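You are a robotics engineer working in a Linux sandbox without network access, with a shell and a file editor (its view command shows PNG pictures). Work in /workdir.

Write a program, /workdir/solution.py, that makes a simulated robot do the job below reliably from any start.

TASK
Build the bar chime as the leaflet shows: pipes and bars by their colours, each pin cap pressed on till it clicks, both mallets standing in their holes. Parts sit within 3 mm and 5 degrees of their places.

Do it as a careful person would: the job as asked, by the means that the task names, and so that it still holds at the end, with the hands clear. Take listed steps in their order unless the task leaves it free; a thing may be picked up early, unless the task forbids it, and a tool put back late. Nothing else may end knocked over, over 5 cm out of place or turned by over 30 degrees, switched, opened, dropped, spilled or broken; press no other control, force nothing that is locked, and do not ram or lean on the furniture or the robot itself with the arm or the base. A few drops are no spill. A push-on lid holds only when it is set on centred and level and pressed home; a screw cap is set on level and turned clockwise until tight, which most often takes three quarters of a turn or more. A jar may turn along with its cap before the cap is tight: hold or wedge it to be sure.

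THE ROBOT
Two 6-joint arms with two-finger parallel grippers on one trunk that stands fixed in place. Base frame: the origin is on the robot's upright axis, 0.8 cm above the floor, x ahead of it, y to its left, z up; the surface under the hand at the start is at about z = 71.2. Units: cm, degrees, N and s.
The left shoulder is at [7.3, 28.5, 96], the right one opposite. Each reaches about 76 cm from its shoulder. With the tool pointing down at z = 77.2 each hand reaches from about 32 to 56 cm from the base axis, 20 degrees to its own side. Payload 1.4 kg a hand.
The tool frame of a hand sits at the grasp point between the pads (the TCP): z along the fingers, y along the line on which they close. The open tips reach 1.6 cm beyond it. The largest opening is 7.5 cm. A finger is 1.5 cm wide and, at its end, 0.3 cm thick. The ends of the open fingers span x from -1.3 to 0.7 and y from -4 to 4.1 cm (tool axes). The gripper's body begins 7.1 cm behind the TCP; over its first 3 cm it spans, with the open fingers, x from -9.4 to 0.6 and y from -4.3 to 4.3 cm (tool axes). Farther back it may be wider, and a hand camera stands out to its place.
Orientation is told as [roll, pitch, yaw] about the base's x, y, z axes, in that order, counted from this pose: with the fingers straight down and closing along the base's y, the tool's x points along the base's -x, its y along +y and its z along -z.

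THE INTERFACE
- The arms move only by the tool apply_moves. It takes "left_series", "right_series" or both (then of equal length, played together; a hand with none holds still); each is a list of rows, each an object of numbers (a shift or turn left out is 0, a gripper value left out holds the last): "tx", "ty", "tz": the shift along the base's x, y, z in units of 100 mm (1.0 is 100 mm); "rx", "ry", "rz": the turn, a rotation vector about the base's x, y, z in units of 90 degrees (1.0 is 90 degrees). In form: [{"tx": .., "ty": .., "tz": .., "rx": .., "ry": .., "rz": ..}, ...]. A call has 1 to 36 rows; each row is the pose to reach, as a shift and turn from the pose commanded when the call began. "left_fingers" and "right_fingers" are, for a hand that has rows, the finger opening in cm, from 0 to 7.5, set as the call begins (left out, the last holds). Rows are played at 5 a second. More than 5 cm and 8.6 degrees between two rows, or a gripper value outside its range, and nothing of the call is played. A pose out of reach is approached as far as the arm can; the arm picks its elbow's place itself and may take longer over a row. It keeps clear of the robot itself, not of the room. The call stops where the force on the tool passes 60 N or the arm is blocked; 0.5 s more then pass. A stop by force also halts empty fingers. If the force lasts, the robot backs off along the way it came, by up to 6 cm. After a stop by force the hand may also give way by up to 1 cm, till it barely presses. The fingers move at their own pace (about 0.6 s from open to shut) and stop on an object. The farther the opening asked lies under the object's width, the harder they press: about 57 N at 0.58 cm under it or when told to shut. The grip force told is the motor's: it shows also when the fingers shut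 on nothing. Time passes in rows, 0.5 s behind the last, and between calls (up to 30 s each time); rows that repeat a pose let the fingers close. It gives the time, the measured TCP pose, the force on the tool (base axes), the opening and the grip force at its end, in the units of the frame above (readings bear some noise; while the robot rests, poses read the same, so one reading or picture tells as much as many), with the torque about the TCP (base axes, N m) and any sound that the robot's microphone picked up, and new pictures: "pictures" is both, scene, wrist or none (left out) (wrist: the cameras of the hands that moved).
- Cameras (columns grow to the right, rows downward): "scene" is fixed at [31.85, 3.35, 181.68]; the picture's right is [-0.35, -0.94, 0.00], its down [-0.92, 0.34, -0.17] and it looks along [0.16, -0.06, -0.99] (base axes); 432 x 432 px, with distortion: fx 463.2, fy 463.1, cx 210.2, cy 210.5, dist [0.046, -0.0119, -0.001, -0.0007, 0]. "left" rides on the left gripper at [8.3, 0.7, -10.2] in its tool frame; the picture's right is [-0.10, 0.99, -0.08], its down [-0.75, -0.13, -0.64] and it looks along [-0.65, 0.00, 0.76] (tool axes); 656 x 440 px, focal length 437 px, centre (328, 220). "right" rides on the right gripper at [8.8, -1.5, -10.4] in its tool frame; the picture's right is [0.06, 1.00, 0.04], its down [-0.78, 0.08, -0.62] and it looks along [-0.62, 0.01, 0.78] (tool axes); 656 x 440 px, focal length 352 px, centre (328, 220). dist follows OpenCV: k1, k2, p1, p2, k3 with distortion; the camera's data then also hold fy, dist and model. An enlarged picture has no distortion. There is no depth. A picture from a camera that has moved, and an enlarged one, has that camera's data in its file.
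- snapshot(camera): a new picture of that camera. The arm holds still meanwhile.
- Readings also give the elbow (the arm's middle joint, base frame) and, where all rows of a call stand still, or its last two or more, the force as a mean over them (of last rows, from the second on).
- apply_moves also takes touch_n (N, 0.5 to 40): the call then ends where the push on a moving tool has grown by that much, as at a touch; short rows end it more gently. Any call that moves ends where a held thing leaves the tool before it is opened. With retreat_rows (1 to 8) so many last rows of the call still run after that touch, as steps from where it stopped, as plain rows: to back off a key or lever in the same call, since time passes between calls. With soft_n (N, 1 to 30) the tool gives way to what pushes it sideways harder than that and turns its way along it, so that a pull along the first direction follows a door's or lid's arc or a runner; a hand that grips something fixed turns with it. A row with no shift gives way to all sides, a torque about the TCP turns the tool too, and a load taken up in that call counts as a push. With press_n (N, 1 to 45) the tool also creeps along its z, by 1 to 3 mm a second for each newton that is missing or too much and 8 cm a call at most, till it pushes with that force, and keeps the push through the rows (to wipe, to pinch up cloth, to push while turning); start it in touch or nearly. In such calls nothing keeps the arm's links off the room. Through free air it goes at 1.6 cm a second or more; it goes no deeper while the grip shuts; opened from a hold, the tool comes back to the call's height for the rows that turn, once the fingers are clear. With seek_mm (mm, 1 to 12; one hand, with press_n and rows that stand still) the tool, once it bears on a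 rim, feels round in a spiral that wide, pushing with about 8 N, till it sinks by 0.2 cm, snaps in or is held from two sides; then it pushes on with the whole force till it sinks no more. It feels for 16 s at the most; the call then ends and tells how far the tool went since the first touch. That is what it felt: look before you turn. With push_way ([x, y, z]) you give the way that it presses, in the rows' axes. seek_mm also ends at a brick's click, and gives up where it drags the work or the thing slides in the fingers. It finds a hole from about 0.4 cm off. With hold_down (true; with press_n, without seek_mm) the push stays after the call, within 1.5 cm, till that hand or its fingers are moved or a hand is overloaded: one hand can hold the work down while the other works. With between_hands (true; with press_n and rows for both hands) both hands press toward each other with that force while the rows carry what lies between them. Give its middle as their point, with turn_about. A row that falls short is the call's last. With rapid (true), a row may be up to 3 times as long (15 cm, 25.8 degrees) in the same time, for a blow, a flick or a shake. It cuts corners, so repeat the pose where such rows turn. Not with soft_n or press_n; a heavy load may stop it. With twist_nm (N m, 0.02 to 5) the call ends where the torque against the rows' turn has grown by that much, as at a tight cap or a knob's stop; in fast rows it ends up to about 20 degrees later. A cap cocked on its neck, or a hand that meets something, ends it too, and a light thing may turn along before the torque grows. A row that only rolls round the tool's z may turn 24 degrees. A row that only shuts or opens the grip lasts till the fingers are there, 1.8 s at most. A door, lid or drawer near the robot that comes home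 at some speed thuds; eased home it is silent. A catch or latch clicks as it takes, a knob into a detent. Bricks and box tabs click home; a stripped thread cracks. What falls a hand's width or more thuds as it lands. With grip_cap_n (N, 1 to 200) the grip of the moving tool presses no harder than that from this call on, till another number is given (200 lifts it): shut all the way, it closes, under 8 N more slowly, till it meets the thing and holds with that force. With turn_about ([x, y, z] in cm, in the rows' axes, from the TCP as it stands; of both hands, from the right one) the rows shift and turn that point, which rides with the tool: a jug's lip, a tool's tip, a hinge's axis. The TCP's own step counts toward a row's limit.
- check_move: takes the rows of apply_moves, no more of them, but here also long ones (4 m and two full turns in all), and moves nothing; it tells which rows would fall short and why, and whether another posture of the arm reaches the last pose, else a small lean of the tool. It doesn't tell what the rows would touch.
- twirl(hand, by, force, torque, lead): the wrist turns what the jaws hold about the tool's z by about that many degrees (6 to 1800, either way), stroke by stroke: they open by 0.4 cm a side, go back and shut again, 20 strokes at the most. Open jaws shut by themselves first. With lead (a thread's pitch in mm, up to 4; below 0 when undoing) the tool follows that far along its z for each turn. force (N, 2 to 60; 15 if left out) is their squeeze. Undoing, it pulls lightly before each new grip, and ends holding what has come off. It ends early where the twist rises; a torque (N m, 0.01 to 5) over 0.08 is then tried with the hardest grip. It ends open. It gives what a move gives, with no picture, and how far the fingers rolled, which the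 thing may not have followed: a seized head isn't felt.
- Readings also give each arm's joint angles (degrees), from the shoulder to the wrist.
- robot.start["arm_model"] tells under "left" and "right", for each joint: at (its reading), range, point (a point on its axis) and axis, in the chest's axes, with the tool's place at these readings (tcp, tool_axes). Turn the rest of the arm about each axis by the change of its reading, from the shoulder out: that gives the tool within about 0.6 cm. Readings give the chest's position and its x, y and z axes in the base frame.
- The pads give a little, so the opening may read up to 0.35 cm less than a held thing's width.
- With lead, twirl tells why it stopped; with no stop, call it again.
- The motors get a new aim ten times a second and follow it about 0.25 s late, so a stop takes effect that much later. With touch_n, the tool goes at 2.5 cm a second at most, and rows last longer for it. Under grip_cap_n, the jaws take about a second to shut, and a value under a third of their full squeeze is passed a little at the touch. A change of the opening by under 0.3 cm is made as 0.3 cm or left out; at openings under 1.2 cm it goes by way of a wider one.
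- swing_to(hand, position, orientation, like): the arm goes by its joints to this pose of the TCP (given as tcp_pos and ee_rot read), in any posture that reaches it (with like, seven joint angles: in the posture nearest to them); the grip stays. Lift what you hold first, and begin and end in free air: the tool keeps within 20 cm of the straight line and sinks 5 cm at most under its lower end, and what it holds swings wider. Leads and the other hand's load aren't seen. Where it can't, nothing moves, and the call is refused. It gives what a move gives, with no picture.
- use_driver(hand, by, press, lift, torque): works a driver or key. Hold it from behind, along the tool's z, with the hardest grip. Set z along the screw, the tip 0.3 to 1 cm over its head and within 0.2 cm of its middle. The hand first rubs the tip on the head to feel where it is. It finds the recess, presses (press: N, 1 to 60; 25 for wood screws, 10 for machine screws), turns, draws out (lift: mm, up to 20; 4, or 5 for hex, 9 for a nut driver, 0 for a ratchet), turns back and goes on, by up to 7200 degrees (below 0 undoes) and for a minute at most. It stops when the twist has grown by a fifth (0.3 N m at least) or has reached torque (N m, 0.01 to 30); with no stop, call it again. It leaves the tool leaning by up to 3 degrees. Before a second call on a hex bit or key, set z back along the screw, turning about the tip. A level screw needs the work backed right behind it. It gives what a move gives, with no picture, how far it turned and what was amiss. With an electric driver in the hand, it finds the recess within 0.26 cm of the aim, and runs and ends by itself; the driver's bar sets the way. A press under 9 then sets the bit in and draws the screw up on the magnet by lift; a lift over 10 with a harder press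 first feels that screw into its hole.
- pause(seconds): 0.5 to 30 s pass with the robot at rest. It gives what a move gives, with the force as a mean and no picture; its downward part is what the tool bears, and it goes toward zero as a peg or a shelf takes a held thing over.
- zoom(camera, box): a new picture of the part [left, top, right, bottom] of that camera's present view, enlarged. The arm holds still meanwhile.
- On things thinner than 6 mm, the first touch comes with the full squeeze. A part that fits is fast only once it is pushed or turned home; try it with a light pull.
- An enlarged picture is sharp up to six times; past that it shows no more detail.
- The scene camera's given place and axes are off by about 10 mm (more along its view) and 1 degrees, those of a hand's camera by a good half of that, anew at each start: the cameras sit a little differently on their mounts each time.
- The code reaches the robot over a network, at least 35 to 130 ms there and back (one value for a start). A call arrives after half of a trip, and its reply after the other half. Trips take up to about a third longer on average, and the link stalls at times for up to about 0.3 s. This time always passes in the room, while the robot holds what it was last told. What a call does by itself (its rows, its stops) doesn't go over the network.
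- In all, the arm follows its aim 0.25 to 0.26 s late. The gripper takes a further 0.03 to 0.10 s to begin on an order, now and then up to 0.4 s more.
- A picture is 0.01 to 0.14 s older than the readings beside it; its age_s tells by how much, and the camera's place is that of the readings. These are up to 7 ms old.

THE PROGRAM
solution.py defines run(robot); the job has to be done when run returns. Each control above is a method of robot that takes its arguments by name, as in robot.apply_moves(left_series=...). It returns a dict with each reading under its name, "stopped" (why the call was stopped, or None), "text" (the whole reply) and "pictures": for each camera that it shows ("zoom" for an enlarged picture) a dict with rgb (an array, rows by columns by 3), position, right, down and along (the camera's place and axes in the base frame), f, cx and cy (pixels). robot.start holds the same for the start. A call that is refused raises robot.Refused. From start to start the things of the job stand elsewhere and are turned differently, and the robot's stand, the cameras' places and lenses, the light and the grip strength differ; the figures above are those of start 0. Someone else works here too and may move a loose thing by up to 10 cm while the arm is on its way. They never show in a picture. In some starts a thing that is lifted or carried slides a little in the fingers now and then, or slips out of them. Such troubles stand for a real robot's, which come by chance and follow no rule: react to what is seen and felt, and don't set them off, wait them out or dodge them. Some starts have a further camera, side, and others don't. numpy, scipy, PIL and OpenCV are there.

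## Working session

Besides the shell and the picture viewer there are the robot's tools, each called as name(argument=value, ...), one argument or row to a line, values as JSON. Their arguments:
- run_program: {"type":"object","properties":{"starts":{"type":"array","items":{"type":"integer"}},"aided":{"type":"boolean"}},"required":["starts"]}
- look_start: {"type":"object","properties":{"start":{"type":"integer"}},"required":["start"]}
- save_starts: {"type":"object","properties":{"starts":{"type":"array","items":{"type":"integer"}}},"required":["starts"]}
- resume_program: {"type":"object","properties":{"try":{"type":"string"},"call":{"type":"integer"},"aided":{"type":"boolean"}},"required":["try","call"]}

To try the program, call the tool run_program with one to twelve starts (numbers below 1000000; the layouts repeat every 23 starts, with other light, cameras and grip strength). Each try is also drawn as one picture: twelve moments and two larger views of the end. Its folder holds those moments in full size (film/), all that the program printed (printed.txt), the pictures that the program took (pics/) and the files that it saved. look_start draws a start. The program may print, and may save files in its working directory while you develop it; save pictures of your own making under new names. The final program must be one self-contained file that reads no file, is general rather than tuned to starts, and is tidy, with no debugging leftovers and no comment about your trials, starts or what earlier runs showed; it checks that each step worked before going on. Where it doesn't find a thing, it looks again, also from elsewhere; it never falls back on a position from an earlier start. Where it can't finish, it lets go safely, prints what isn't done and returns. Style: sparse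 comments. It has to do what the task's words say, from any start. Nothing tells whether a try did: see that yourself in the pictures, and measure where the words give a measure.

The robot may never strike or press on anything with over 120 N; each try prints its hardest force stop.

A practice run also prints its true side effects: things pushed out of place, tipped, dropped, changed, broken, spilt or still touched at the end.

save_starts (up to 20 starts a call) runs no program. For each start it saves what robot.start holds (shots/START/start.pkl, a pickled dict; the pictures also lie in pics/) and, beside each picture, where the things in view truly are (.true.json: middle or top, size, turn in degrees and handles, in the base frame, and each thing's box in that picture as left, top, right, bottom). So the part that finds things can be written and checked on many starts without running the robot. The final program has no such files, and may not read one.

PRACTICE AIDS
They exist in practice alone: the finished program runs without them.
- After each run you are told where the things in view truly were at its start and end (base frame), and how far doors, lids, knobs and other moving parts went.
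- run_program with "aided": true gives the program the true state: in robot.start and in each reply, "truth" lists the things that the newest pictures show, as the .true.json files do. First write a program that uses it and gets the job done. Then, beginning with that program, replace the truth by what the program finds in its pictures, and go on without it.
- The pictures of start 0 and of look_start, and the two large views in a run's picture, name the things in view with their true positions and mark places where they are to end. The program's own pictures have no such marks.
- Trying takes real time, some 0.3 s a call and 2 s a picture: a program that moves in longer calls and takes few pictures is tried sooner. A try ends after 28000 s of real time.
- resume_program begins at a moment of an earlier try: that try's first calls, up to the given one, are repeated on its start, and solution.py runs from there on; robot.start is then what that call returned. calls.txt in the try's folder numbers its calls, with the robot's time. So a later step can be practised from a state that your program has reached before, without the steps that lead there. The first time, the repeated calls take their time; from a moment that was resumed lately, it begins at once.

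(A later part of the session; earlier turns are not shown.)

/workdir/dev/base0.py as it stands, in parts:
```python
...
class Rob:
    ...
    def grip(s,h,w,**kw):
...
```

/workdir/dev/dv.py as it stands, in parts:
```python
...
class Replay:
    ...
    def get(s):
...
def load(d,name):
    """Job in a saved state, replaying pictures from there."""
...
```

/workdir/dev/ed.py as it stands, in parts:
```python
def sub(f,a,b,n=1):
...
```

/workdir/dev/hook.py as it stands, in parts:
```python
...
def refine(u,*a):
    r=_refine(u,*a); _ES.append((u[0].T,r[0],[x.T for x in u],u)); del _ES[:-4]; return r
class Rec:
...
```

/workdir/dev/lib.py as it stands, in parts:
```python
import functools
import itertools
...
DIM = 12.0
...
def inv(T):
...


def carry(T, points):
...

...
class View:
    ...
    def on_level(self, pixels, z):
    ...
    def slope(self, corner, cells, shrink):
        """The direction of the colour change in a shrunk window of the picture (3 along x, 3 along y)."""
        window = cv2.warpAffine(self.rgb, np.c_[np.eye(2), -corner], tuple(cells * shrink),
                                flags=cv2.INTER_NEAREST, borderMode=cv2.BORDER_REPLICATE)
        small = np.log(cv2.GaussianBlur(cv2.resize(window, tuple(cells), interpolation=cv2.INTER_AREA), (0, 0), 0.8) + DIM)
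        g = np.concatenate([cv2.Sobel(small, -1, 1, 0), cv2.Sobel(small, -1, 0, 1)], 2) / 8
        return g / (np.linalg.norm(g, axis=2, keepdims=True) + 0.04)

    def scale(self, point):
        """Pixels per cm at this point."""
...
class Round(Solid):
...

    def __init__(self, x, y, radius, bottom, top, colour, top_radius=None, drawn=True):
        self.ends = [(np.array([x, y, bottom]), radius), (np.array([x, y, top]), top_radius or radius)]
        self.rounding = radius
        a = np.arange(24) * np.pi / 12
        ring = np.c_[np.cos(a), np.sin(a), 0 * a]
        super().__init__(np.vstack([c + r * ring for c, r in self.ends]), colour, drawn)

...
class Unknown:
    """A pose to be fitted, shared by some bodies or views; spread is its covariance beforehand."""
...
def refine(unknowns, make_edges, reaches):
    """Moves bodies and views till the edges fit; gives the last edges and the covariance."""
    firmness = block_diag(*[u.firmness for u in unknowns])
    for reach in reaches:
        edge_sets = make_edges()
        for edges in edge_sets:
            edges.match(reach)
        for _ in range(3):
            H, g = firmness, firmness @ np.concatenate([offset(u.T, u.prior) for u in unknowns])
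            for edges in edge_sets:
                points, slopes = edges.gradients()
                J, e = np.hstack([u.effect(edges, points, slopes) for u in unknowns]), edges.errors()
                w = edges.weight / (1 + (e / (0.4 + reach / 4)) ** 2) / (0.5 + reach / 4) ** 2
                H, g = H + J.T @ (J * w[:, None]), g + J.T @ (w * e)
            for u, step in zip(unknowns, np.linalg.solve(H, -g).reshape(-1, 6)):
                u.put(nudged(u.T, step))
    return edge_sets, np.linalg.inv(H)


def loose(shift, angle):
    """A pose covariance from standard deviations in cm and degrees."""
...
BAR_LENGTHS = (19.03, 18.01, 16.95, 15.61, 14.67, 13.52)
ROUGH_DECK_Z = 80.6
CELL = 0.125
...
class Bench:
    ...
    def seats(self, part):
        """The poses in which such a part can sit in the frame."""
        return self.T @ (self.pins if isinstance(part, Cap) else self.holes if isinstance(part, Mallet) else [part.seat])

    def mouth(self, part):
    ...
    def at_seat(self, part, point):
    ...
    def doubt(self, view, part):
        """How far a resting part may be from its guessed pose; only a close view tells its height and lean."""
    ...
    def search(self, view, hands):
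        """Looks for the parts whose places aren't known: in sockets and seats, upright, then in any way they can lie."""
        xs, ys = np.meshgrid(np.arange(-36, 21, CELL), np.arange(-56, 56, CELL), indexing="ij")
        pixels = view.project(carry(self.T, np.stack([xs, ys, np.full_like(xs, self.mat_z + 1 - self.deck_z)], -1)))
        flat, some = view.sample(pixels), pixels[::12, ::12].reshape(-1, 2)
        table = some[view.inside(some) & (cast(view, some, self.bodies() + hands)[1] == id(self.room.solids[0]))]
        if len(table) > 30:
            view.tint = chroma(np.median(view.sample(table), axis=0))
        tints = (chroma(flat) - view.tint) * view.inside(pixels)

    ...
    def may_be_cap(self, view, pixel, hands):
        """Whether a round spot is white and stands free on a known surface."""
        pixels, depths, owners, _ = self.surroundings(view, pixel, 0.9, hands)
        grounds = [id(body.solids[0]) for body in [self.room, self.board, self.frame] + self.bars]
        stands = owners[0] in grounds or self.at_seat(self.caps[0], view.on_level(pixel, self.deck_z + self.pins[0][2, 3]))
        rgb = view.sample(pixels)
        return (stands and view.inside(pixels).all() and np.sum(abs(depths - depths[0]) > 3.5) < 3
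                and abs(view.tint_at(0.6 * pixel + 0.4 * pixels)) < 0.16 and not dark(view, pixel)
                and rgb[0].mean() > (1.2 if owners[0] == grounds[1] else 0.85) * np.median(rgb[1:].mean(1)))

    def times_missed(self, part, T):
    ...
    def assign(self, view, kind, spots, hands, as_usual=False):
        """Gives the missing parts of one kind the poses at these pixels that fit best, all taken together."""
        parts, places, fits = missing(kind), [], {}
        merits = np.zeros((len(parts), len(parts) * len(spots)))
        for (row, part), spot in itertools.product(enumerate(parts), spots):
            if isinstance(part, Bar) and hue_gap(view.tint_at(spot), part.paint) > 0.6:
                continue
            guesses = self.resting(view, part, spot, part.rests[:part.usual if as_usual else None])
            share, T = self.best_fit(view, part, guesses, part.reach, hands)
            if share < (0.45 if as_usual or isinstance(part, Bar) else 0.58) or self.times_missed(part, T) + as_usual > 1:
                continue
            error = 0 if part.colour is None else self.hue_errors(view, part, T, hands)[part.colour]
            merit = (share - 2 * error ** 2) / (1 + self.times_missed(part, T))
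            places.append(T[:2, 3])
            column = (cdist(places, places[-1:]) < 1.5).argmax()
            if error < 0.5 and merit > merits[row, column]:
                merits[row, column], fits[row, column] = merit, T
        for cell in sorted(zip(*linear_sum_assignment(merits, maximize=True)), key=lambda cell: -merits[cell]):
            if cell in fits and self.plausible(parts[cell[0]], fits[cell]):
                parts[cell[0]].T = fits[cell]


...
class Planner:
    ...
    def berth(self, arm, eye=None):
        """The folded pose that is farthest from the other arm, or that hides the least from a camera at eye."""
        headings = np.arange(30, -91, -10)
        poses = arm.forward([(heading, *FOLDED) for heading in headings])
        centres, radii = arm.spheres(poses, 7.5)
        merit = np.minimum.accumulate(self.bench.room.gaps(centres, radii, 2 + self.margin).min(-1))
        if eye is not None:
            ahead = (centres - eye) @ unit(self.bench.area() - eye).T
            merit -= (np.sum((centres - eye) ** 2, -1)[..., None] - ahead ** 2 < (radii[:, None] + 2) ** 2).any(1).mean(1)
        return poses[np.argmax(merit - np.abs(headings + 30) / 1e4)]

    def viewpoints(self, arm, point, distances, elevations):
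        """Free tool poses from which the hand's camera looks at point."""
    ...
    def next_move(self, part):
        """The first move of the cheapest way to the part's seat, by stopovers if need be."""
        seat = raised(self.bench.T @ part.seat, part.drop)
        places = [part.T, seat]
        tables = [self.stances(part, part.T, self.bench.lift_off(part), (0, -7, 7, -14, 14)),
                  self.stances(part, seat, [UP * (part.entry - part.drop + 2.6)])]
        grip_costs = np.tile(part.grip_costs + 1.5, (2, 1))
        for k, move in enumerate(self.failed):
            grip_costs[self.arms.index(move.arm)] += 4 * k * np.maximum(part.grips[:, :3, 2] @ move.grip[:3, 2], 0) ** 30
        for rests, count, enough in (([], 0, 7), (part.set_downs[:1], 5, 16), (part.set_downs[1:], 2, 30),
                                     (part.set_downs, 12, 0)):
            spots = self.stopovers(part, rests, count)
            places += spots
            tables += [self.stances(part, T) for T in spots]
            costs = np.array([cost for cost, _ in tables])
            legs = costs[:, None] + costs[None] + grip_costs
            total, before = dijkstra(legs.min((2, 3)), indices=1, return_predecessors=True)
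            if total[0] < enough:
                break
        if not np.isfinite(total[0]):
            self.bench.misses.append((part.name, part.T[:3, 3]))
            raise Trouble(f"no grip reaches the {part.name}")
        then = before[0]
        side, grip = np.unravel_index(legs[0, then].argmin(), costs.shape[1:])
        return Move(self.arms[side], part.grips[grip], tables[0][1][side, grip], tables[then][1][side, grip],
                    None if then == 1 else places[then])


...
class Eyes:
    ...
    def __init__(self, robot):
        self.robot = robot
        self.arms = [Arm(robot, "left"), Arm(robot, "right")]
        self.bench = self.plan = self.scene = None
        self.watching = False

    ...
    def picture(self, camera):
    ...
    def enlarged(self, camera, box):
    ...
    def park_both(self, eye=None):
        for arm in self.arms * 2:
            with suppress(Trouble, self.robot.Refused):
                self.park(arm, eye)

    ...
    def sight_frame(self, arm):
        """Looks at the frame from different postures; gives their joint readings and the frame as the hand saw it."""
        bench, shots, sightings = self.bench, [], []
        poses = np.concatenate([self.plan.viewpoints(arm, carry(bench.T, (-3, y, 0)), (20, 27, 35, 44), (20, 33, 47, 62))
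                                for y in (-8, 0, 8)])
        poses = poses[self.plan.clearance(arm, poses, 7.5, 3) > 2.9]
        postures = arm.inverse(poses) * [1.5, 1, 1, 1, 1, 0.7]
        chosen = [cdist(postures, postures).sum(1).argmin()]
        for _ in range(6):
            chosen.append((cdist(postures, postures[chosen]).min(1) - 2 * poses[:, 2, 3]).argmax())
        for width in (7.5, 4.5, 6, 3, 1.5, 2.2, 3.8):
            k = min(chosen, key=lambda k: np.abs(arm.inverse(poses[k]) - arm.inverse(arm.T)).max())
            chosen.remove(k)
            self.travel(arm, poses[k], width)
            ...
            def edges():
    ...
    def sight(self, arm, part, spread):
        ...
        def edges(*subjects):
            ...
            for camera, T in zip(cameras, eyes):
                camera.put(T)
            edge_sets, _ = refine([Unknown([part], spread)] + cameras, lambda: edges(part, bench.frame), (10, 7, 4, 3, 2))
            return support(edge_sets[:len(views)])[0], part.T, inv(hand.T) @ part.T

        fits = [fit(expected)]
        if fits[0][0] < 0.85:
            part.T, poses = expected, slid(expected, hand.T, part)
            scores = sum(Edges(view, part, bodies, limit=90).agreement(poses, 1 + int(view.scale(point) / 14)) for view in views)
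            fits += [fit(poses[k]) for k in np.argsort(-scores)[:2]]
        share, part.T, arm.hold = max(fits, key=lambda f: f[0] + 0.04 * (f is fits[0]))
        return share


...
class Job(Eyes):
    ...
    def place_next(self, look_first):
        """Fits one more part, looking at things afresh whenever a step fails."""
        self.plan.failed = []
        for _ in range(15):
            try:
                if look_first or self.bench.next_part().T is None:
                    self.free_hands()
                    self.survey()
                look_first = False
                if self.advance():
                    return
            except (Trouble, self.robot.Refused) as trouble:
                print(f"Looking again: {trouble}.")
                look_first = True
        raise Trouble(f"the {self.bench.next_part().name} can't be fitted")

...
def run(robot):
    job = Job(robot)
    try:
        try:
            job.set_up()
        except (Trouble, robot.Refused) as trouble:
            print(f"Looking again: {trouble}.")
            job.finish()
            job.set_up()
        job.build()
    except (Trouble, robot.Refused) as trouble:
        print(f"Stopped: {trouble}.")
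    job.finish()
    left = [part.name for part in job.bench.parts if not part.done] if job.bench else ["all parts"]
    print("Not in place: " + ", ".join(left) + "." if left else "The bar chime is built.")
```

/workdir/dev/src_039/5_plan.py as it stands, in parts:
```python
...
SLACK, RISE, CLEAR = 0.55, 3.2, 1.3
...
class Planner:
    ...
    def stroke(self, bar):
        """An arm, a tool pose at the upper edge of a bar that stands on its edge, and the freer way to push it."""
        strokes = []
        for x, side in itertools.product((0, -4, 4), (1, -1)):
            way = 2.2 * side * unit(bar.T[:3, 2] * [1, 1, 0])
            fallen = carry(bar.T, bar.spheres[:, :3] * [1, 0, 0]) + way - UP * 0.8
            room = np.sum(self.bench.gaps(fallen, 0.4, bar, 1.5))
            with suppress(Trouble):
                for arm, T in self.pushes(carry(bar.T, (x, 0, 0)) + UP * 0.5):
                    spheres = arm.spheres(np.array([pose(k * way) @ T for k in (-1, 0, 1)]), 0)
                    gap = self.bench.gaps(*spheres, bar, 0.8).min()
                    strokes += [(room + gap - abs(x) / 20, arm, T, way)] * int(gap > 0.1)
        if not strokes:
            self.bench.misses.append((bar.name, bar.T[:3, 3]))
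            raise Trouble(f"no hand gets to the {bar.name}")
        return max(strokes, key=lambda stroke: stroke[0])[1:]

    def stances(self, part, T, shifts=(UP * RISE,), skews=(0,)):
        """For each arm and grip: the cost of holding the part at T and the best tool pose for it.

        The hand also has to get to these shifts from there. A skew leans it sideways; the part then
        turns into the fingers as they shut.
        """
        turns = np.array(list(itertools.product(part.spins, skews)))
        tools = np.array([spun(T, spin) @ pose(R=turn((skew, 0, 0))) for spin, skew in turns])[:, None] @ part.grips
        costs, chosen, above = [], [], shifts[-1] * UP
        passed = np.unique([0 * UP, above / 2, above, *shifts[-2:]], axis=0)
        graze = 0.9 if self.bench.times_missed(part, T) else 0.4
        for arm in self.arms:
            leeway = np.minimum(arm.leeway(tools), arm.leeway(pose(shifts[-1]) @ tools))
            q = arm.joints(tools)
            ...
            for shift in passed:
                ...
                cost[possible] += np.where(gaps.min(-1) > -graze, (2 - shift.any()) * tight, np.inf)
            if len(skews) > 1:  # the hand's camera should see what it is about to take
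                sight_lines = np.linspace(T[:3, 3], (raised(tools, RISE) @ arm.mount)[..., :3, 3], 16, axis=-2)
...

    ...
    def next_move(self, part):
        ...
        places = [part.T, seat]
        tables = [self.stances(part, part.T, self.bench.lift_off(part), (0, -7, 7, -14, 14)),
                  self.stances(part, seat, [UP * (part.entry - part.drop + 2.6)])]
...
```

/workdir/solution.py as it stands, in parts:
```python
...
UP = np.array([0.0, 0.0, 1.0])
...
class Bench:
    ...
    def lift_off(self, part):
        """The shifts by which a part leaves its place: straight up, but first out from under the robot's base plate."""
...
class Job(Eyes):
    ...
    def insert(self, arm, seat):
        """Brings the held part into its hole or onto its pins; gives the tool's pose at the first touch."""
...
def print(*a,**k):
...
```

View /workdir/m.png

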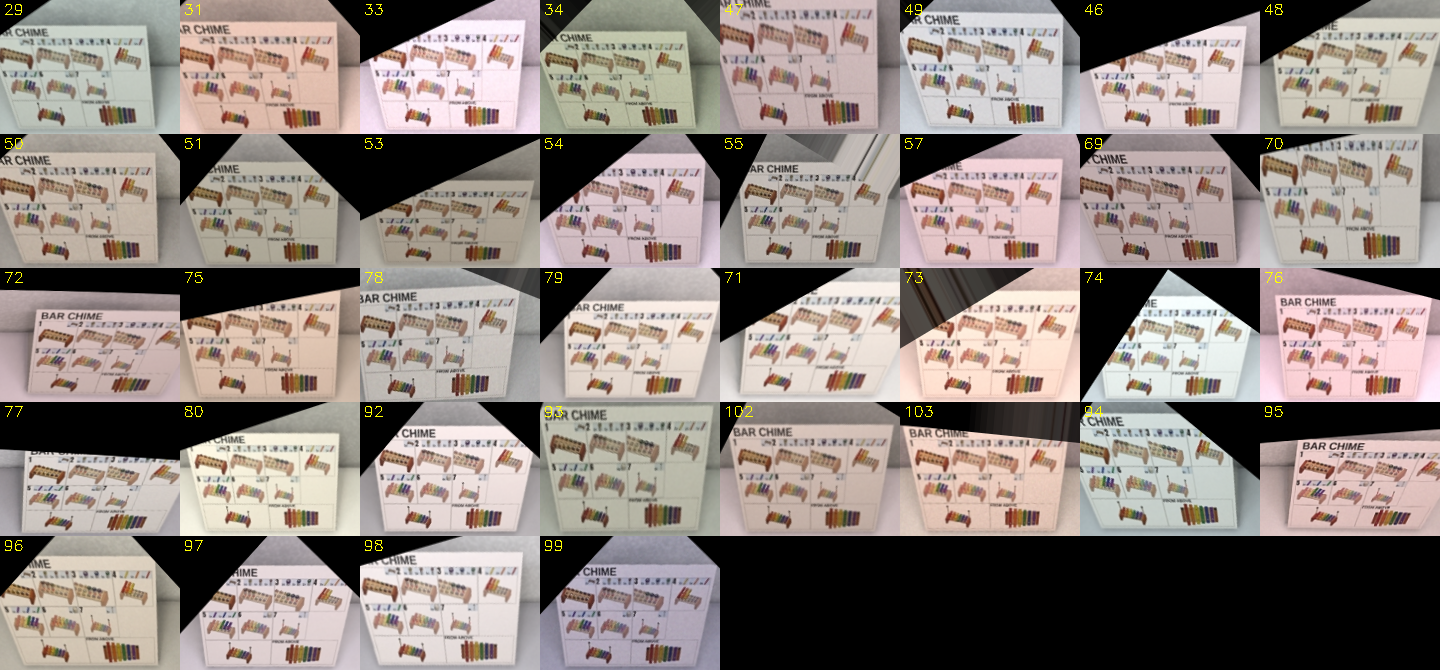

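```bash
cd /workdir; python - <<'E'
import sys,re; sys.path.insert(0,'dev')
from ed import *
sub('src/5_plan.py','shifts=(UP * RISE,), skews=(0,)):','shifts=(UP * RISE,), picking=False):')
sub('src/5_plan.py','''The hand also has to get to these shifts from there. A skew leans it sideways; the part then
        turns into the fingers as they shut.''','''The hand also has to get to these shifts from there. When picking, its camera should see the part, and
        it may lean sideways by a skew; the part then turns into the fingers as they shut.''')
sub('src/5_plan.py','itertools.product(part.spins, skews)','itertools.product(part.spins, (0, -7, 7, -14, 14) if picking else (0,))')
sub('src/5_plan.py',"if len(skews) > 1:  # the hand's camera should see what it is about to take","if picking:")
sub('src/5_plan.py','self.bench.lift_off(part), (0, -7, 7, -14, 14))','self.bench.lift_off(part), picking=True)')
sub('src/5_plan.py','''                    strokes += [(room + gap - abs(x) / 20, arm, T, way)] * int(gap > 0.1)
''','''                    if gap > 0.1:
                        strokes.append((room + gap - abs(x) / 20, arm, T, way))
''')
E
./build.sh; awk 'length>120{print FILENAME": "FNR": "length}' src/*.py; grep -n "refine(" solution.py; python - <<'E'
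import ast,re,collections
s=open('/workdir/solution.py').read(); t=ast.parse(s); c=collections.Counter(re.findall(r'[A-Za-z_]\w*',re.sub(r'""".*?"""','',s,flags=re.S)))
names=set()
for n in ast.walk(t):
    if isinstance(n,(ast.FunctionDef,ast.ClassDef)): names.add(n.name)
    if isinstance(n,ast.Name) and isinstance(n.ctx,ast.Store): names.add(n.id)
    if isinstance(n,ast.Attribute) and isinstance(n.ctx,ast.Store): names.add(n.attr)
    if isinstance(n,ast.alias): names.add(n.asname or n.name)
print([n for n in names if c[n]<2])
for f in ast.walk(t):
    if isinstance(f,ast.FunctionDef):
        st={n.id for n in ast.walk(f) if isinstance(n,ast.Name) and isinstance(n.ctx,ast.Store)}|{a.arg for a in f.args.args}; ld={n.id for n in ast.walk(f) if isinstance(n,ast.Name) and isinstance(n.ctx,ast.Load)}
        if st-ld-{'_','self'}: print(f.name,st-ld-{'_','self'})
at={n.attr for n in ast.walk(t) if isinstance(n,ast.Attribute) and isinstance(n.ctx,ast.Store)}-{n.attr for n in ast.walk(t) if isinstance(n,ast.Attribute) and isinstance(n.ctx,ast.Load)}; print(at)
import pickle; S=pickle.load(open('/workdir/shots/0/start.pkl','rb')); print(list(S))
E
grep -n "#" solution.py | grep -v "# -----"
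```

```text
src/1_vis.py: 121: 123
src/4_bench.py: 61: 121
src/4_bench.py: 193: 121
src/4_bench.py: 243: 123
src/4_bench.py: 261: 122
src/5_plan.py: 90: 122
src/5_plan.py: 224: 121
src/6_eyes.py: 83: 121
src/6_eyes.py: 109: 121
src/6_eyes.py: 256: 122
src/6_eyes.py: 262: 129
471:def refine(unknowns, make_edges, reaches):
1130:            edge_sets, _ = refine([Unknown([part], self.doubt(view, part))],
1157:            refine([Unknown([cap], self.doubt(view, cap))], lambda: [Edges(view, cap, others, spacing=3)], (4, 3, 3, 2))
1636:            edge_sets, _ = refine([Unknown([view], loose((2, 2, 5), 2))], lambda: [Edges(view, frame, [])], (8, 5, 3, 2))
1652:            edge_sets, _ = refine([mount], lambda: [Edges(view, body, []) for view, body in pairs], (12, 8, 5, 3, 2))
1685:            share, count = support(refine([camera], edges, (12, 8, 5, 3, 2))[0])
1724:        refine([Unknown([view], loose(3, 3))], lambda: [Edges(view, bench.frame, bodies)], (10, 6, 3, 2))
1725:        edge_sets, _ = refine([Unknown([view], loose(1, 1))],
1802:        refine(cameras, lambda: edges(bench.frame), (6, 3))
1809:            edge_sets, _ = refine([Unknown([part], spread)] + cameras, lambda: edges(part, bench.frame), (10, 7, 4, 3, 2))
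[]
outline {'eye'}
faces {'eye'}
set()
['stopped', 'text', 'time_s', 'left_tcp_pos', 'left_ee_rot', 'left_force', 'left_torque', 'left_width', 'left_grasp_force', 'left_joint angles', 'left_elbow', 'right_tcp_pos', 'right_ee_rot', 'right_force', 'right_torque', 'right_width', 'right_grasp_force', 'right_joint angles', 'right_elbow', 'chest position', 'chest axes', 'pictures', 'arm_model']
355:        self.stress = np.eye(3) - 0.25 * hued[chosen, None, None]  # between two hues, shadows count for little
381:        agree[self.grey] = np.maximum(agree[self.grey], 0.6)  # grey on grey may be lighter or darker
455:        if getattr(things[0], "is_round", False):  # its spin doesn't show, so it is held
742:GIVE = 32.8 / np.array([80, 80, 80, 11, 10, 10])  # (180 / pi)^2 / 100 over each joint's stiffness (N m / rad)
744:# Sections of a finger: z, its front and back edge (x), its inner and outer face (y).
1133:            if isinstance(part, Bar):  # only the ends and holes tell the bars apart
1135:            if isinstance(part, Pipe):  # the edges of a shiny tube are faint
1768:        if found and isinstance(part, Pipe):  # any pipe would fit the hole
1870:        depth = unit((point - (observer.T @ observer.mount)[:3, 3]) * [1, 1, 0])  # the way that is seen least well
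1878:                arm.glide(pose(-skid) @ raised(T, end - 0.4), 0.3)  # frees a part wedged against the far side
1939:        elif isinstance(part, Mallet):  # setting one may tip the other
```

```bash
cd /workdir && python - <<'E'
import sys,re; sys.path.insert(0,'dev')
from ed import *
sub('src/1_vis.py','gives the last edges and the covariance.','gives the last edges.')
sub('src/1_vis.py','return edge_sets, np.linalg.inv(H)','return edge_sets')
sub('dev/hook.py','_ES.append((u[0].T,r[0],','_ES.append((u[0].T,r,')
sub('src/1_vis.py','''        small = np.log(cv2.GaussianBlur(cv2.resize(window, tuple(cells), interpolation=cv2.INTER_AREA), (0, 0), 0.8) + DIM)
        g = np.concatenate([cv2.Sobel(small, -1, 1, 0), cv2.Sobel(small, -1, 0, 1)], 2) / 8
''','''        small = cv2.resize(window, tuple(cells), interpolation=cv2.INTER_AREA)
        light = np.log(cv2.GaussianBlur(small, (0, 0), 0.8) + DIM)
        g = np.concatenate([cv2.Sobel(light, -1, 1, 0), cv2.Sobel(light, -1, 0, 1)], 2) / 8
''')
sub('src/1_vis.py','top_radius=None, drawn=True):','top_radius=None):')
sub('src/1_vis.py','for c, r in self.ends]), colour, drawn)','for c, r in self.ends]), colour)')
sub('src/4_bench.py','''        return self.T @ (self.pins if isinstance(part, Cap) else self.holes if isinstance(part, Mallet) else [part.seat])
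''','''        return self.T @ {Cap: self.pins, Mallet: self.holes}.get(type(part), [part.seat])
''')
sub('src/4_bench.py','''            edge_sets, _ = refine([Unknown([part], self.doubt(view, part))],
                                  lambda:''','''            edge_sets = refine([Unknown([part], self.doubt(view, part))],
                               lambda:''')
sub('src/4_bench.py',"in sockets and seats, upright, then in any way they can lie.","in sockets and seats, lying as usual, then in any way.")
sub('src/4_bench.py','''        stands = owners[0] in grounds or self.at_seat(self.caps[0], view.on_level(pixel, self.deck_z + self.pins[0][2, 3]))
''','''        on_pin = self.at_seat(self.caps[0], view.on_level(pixel, self.deck_z + self.pins[0][2, 3]))
        stands = on_pin or owners[0] in grounds
''')
sub('src/4_bench.py','''            if share < (0.45 if as_usual or isinstance(part, Bar) else 0.58) or self.times_missed(part, T) + as_usual > 1:
''','''            least = 0.45 if as_usual or isinstance(part, Bar) else 0.58
            if share < least or self.times_missed(part, T) > (0 if as_usual else 1):
''')
sub('src/5_plan.py','''            merit -= (np.sum((centres - eye) ** 2, -1)[..., None] - ahead ** 2 < (radii[:, None] + 2) ** 2).any(1).mean(1)
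''','''            hides = np.sum((centres - eye) ** 2, -1)[..., None] - ahead ** 2 < (radii[:, None] + 2) ** 2
            merit -= hides.any(1).mean(1)
''')
sub('src/5_plan.py','''            grip_costs[self.arms.index(move.arm)] += 4 * k * np.maximum(part.grips[:, :3, 2] @ move.grip[:3, 2], 0) ** 30
''','''            likeness = np.maximum(part.grips[:, :3, 2] @ move.grip[:3, 2], 0) ** 30
            grip_costs[self.arms.index(move.arm)] += 4 * k * likeness
''')
sub('src/6_eyes.py','edge_sets, _ = refine([Unknown([view], loose((2','edge_sets = refine([Unknown([view], loose((2')
sub('src/6_eyes.py','edge_sets, _ = refine([mount]','edge_sets = refine([mount]')
sub('src/6_eyes.py','(12, 8, 5, 3, 2))[0])','(12, 8, 5, 3, 2)))')
sub('src/6_eyes.py','''edge_sets, _ = refine([Unknown([view], loose(1, 1))],
                              lambda''','''edge_sets = refine([Unknown([view], loose(1, 1))],
                           lambda''')
sub('src/6_eyes.py','edge_sets, _ = refine([Unknown([part]','edge_sets = refine([Unknown([part]')
sub('src/6_eyes.py','''        poses = np.concatenate([self.plan.viewpoints(arm, carry(bench.T, (-3, y, 0)), (20, 27, 35, 44), (20, 33, 47, 62))
                                for y in (-8, 0, 8)])
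''','''        points = carry(bench.T, [(-3, y, 0) for y in (-8, 0, 8)])
        poses = np.concatenate([self.plan.viewpoints(arm, p, (20, 27, 35, 44), (20, 33, 47, 62)) for p in points])
''')
sub('src/6_eyes.py','''1 + int(view.scale(point) / 14)) for view in views)''','''1 + int(view.scale(point) / 14))
                         for view in views)''')
sub('src/6_eyes.py','''        view = self.enlarged(camera, np.r_[middle - half, middle + half]) if half[1] < 0.45 * whole.size[1] \\
            else self.picture(camera)
''','''        narrow = half[1] < 0.45 * whole.size[1]
        view = self.enlarged(camera, np.r_[middle - half, middle + half]) if narrow else self.picture(camera)
''')
sub('src/6_eyes.py','''        self.robot = robot
''','''        self.robot, self.setbacks = robot, (Trouble, robot.Refused, ValueError, IndexError)
''')
sub('src/6_eyes.py','suppress(Trouble, self.robot.Refused)','suppress(*self.setbacks)',9)
sub('src/7_job.py','suppress(Trouble, self.robot.Refused)','suppress(*self.setbacks)',9)
sub('src/7_job.py','except (Trouble, self.robot.Refused) as','except self.setbacks as',9)
sub('src/7_job.py','except (Trouble, robot.Refused) as','except job.setbacks as',9)
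sub('src/2_kit.py','ROUGH_DECK_Z = 80.6','ROUGH_DECK_Z = 80.6  # table, mat and frame; the hands\' cameras measure it')
sub('src/1_vis.py','import functools','''"""Builds the bar chime in the leaflet's order: pipes, bars, pin caps, mallets.

Models of the kit are fitted to the edges in the pictures. The frame serves to calibrate arms and cameras;
while one hand fits a part, the other watches from the side. Lengths are in cm, angles in degrees.
"""
import functools''')
E
./build.sh; awk 'length>120{print FILENAME": "FNR": "length}' src/*.py; cd dev; cat ../src/*.py > lib.py; python y2.py 039_97:375 039_94:244; python x20.py 037_92:318; python p2.py "[2,11]" | cut -c1-300; sed -n '/def place_next/,$p' ../src/7_job.py
```

```text
039_97:375 377 pin cap 1.2081591675185501 [ 39.58 -16.2   74.69] [-0.09 -0.21  0.18  0.2   0.4  -0.  ] q [54.45 63.77 50.52 37.58 89.31 -8.43]
039_94:244 246 red bar 1.0 [59.78 28.44 74.97] [ 0.01  0.17 -0.49  0.4   3.56  1.61] q [  1.11  53.2   69.54  38.36  86.73 -19.  ]
037_92:318 orab -5.4,29.3,-5.7^90; yelb -13.4,20.2,-6.6; greb -13.4,31.4,-6.5; blub -14.7,-0.6,-6.6; purb -19.6,-0.0,-6.6; pinc -19.4,-20.4,-6.9; pinc -20.1,-33.9,-6.9; pinc -19.7,-42.9,-8.3; pinc -25.3,-33.7,-8.3; pinc -26.8,-25.0,-8.3; pinc -26.0,-16.0,-8.3; malm -1.0,-23.5,8.3; malm -1.0,-32.6,8.3
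    def place_next(self, look_first):
        """Fits one more part, looking at things afresh whenever a step fails."""
        self.plan.failed = []
        for _ in range(15):
            try:
                if look_first or self.bench.next_part().T is None:
                    self.free_hands()
                    self.survey()
                look_first = False
                if self.advance():
                    return
            except self.setbacks as trouble:
                print(f"Looking again: {trouble}.")
                look_first = True
        raise Trouble(f"the {self.bench.next_part().name} can't be fitted")

    def build(self):
        bench = self.bench
        for kind in (bench.pipes, bench.bars, bench.caps, bench.mallets):
            for k in range(sum(not part.done for part in kind)):
                self.place_next(look_first=k == 0)

    def finish(self):
        """Lets go of whatever is held, on the mat or else on what lies under it, and draws the hands back."""
        with suppress(*self.setbacks):
            self.free_hands()
        for arm in self.arms:
            if arm.load:
                with suppress(*self.setbacks):
                    arm.play(arm.line(arm.T, raised(arm.T, self.bench.mat_z - arm.T[2, 3])), touch_n=8)
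                    self.release(arm, arm.T @ arm.hold)
        if self.plan:
            self.park_both()


def run(robot):
    job = Job(robot)
    try:
        try:
            job.set_up()
        except job.setbacks as trouble:
            print(f"Looking again: {trouble}.")
            job.finish()
            job.set_up()
        job.build()
    except job.setbacks as trouble:
        print(f"Stopped: {trouble}.")
    job.finish()
    left = [part.name for part in job.bench.parts if not part.done] if job.bench else ["all parts"]
    print("Not in place: " + ", ".join(left) + "." if left else "The bar chime is built.")Traceback (most recent call last):
  File "/workdir/dev/p2.py", line 7, in <module>
    t0=time.time(); J=true_job(i); B=J.bench; P=J.plan; out=[]
                      ~~~~~~~~^^^
  File "/workdir/dev/dv.py", line 49, in true_job
    J=Job(Fake(i))
  File "/workdir/dev/lib.py", line 1586, in __init__
    self.robot, self.setbacks = robot, (Trouble, robot.Refused, ValueError, IndexError)
                                                 ^^^^^^^^^^^^^
AttributeError: 'Fake' object has no attribute 'Refused'
```

```bash
cd /workdir; cat build.sh; sed -n 1,80p dev/dv.py; cat dev/p2.py; cat dev/w10.py; wc -l solution.py src/*.py
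```

```text
#!/bin/sh
cd /workdir; cat src/*.py "$@" > solution.py
from lib import *
import lib,pickle,time,json,sys
from mont import mont
np.set_printoptions(precision=2,suppress=True,linewidth=190)
def draw(v,Es,sc=1,corner=(0,0),size=None):
    corner=np.array(corner,float); size=tuple(int(x) for x in (v.size*sc if size is None else size))
    im=np.clip(cv2.warpAffine(v.rgb,np.c_[np.eye(2)*sc,-corner*sc],size,flags=cv2.INTER_CUBIC),0,255).astype(np.uint8)
    for E in Es:
        if E.view is not v: continue
        if not hasattr(E,'weight'): E.match(2)
        ok=(E.weight>.25)&(np.abs(E.errors())<1.5)
        for p,o in zip(E.pixels(),ok):
            cv2.circle(im,tuple(int(x) for x in np.round((p-corner)*sc*16)),10,(0,255,255) if o else (255,0,255),-1,cv2.LINE_AA,4)
    return im
def crop(v,Es,p,half=100,sc=3):
    return draw(v,Es,sc,v.project(p)-half/sc,(2*half,2*half))
from PIL import Image
import glob
import functools
@functools.cache
def files(d):
    L=pickle.load(open(d+'/rec.pkl','rb')); P=[(k,c) for k,l in enumerate(L) for c in sorted(l[2]['pictures'])]
    return dict(zip(P,sorted(glob.glob(d+'/pics/*.png'),key=lambda f:(int(f.split('/')[-1].split('_')[0]),f))))
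class Replay:
    class Refused(Exception): pass
    def __init__(s,d):
        s.d=d; s.log=pickle.load(open(d+'/rec.pkl','rb')); s.k=0; s.start=s.get()
    def get(s):
        r=dict(s.log[s.k][2]); r['pictures']={c:{**p,'rgb':np.array(Image.open(files(s.d)[s.k,c]).convert('RGB'))} for c,p in r['pictures'].items()}; s.k+=1; return r
    def __getattr__(s,name):
        def f(**kw):
            if name=='apply_moves':
                if s.k<len(s.log) and s.log[s.k][0]==name: return s.get()
                return next(l[2] for l in s.log[s.k-1::-1] if 'left_tcp_pos' in l[2])
            while s.log[s.k][0]=='apply_moves': print('skip',s.k); s.k+=1
            return s.get()
        return f
class Fake:
    """Ideal arms, no pictures."""
    def __init__(s,i): s.start=pickle.load(open(f'/workdir/shots/{i}/start.pkl','rb')); s.rows=0
def fake_play(a,reads,fingers=None,**o):
    for A,B in zip([a.aim]+reads,reads):
        d=offset(B,A); assert np.linalg.norm(d[:3])<5 and np.linalg.norm(d[3:])<8.6,d
    a.robot.rows+=len(reads); a.aim=a.read=reads[-1]; a.width=fingers or a.width
def truth(i):
    t=json.load(open(f'/workdir/shots/{i}/pics/000_scene.true.json')); return t['things'] if isinstance(t,dict) and 'things' in t else t
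def true_job(i):
    O=pickle.load(open('/workdir/dev/cal7.pkl','rb'))[i]
    J=Job(Fake(i))
    for a in J.arms: a.fold()
    J.set_bench(O['F'],O['s']); B=J.bench; B.unseen=[]; ms=list(B.mallets); cs=list(B.caps)
    for t in truth(i):
        n=t['name']; m=np.array(t['centre'],float)
        if 'pipe' in n: p=B.pipes[COLOURS.index(n.split()[0])]; p.T=pose((*m[:2],B.mat_z+p.length))
        elif 'bar' in n: p=B.bars[COLOURS.index(n.split()[0])]; p.T=pose((*m[:2],B.mat_z+RAIL*B.s+p.length),turn((0,0,t['yaw']+90)))
        elif 'mallet' in n: p=ms.pop(); p.T=pose((*m[:2],B.mat_z+p.length))
        elif 'cap' in n: p=cs.pop(); p.T=pose((*m[:2],B.mat_z+p.length-MAT*B.s*(B.off_mat(m)>0)))
    for p,xy in zip(cs,((-27,-28),(-28,-36),(-26.5,-33),(-26.5,-40))): p.T=pose(carry(B.T,(*xy,-9.12*B.s+p.length)))
    for p,s in zip(sorted(B.caps,key=lambda p:-p.T[1,3])+sorted(B.mallets,key=lambda p:-p.T[1,3]),B.pins+B.holes): p.seat=s
    return J
import re,functools,os
@functools.cache
def rec(d): return pickle.load(open(f'/workdir/runs/{d}/rec.pkl','rb'))
def pic(d,k):
    (c,p),=rec(d)[k][2]['pictures'].items(); return View({**p,'rgb':np.array(Image.open(files('/workdir/runs/'+d)[k,c]).convert('RGB'))})
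def surveys(d): return [int(x) for x in re.findall(r'^SURVEY (\d+)',open(f'/workdir/runs/{d}/log.txt').read(),re.M)]
def numbered(d,kind): return sorted(int(f.split('_')[-1][:-4]) for f in glob.glob(f'/workdir/runs/{d}/{kind}_*.pkl'))
def load(d,name):
    """Job in a saved state, replaying pictures from there."""
    S=pickle.load(open(f'/workdir/runs/{d}/{name}.pkl','rb')); R=Replay('/workdir/runs/'+d); R.k=S.get('k',S['call']+1)
    if 'arm_model' not in R.start or 'left' not in R.start['pictures']: R.start=pickle.load(open(sorted(glob.glob('/workdir/runs/*_'+d.split('_')[1]+'/start.pkl'))[0],'rb'))
    J=Job(R); J.set_bench(S['F'],S['s']); J.scene=S['scene']; J.bench.unseen=[]
    for p,v in zip(J.bench.parts,S['parts']): p.T,p.done,p.seat=v
    last=next(l[2] for l in R.log[R.k-1::-1] if 'left_tcp_pos' in l[2])
    for i,(a,v) in enumerate(zip(J.arms,S['arms'])):
        a.zero,a.mount,a.aim,a.hold,k=v; a.load=None if k is None else J.bench.parts[k]; a.note(last)
        if 'reads' in S: a.read,a.width=S['reads'][i]
    return J,S
def mosaic(d,n):
    J,S=load(d,f'st_{n}'); k=n
from dv import *
Arm.play=fake_play
def desc(m,part):
    k=int(np.abs(part.grips-m.grip).sum((1,2)).argmin()); t,s,b=list(itertools.product(part.tilts,part.shifts,part.bites))[k]
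    return f"{m.arm.side[0]}{t}"+(f"s{s}" if s else '')+('b' if b!=part.bites[0] else '')
for i in eval(sys.argv[1]):
    t0=time.time(); J=true_job(i); B=J.bench; P=J.plan; out=[]
    for part in B.parts:
        d=[]
        try:
            for _ in range(5):
                m=P.next_move(part); a=m.arm; w=P.other(a); d.append(desc(m,part))
                target=m.place@inv(m.grip); point=carry(target,(0,0,part.entry-part.drop-part.length))
                J.reach(a,raised(m.pick,RISE),part.width+2*SLACK); a.glide(m.pick); a.load,a.hold=part,inv(m.grip); a.width=part.width
                [a.glide(pose(s)@m.pick) for s in B.lift_off(part)]; d[-1]+=f'[{np.hypot(*B.lift_off(part)[-1][:2]):.1f}]'.replace('[0.0]','')+'.'
                J.reach(a,raised(m.place,part.entry-part.drop+1 if m.target is None else 2)); d[-1]=d[-1][:-1]; part.T=a.T@a.hold
                if m.target is None:
                    J.watch(a,m.place,point)
                    if not J.watching: d[-1]+='?'
                    else: e=(w.T@w.mount)[:3,3]-point; d[-1]+=f'({abs(unit(e)@m.place[:3,1]):.1f})'
                a.glide(m.place); a.load=None; part.T=target; a.width=part.width+2*SLACK; a.glide(raised(m.place,RISE))
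                if m.target is None: break
        except Trouble as e:
            d.append(str(e))
            for a in J.arms: a.load=None; a.aim=a.read=a.forward([0,*FOLDED])
        part.T=B.T@part.seat; part.done=True; out.append('>'.join(d))
    print(i,' | '.join(' '.join(out[a:b]) for a,b in ((0,6),(6,12),(12,18),(18,20))),J.robot.rows,round(time.time()-t0))
"""stdin lines: tag  row xy x6  mallet xy x2  cap xy ...; argv1 = run (optional, to compare with the program's own measure)"""
import sys,re,pickle,glob,numpy as np
np.set_printoptions(precision=2,suppress=True,linewidth=190)
PX=np.array((5.259,4.968,4.680,4.316,4.054,3.736)); arr=lambda s:np.array([float(x) for x in s.split()])
for l in sys.stdin:
    t,*v=l.split(); c=np.array(v,float).reshape(-1,2)@[1,1j]; b,m,k=c[:6],c[6:8],c[8:]
    y=1j*(2.5-np.arange(6))*4.1; a,o=np.polyfit(y,b,1); P=y-PX; idx=np.abs(k[:,None]-(o+a*P)).argmin(1)
    a,o=np.polyfit(np.r_[y,P[idx]],np.r_[b,k],1,w=np.r_[[1]*6,[1.5]*len(k)]); H=np.array([4.935+13.535j,4.935-13.535j])
    off=(m-o-a*H)/(a/abs(a)); own=''
    if len(sys.argv)>1:
        d=f'/workdir/runs/{sys.argv[1]}_start{t}'; S=pickle.load(open(sorted(glob.glob(d+'/si_*.pkl'))[-1],'rb')); R=S['F'][:2,:2]
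        M=re.findall(r'foot \[(.*?)\] lean \[(.*?)\]',open(d+'/log.txt').read())[-2:][::-1]
        own=np.array([((arr(f)[:2]+8.6*S['s']*np.radians(arr(n)))@R)@[1,1j] for f,n in M]); own=f"own {own} s {S['s']:.3f}"
    print(t,'s',round(abs(a),3),'row',np.abs(b-o-a*y).max().round(2),'mallets',np.abs(off),off,own)
  2079 solution.py
   514 src/1_vis.py
   225 src/2_kit.py
   253 src/3_arm.py
   328 src/4_bench.py
   243 src/5_plan.py
   266 src/6_eyes.py
   250 src/7_job.py
  4158 total
```

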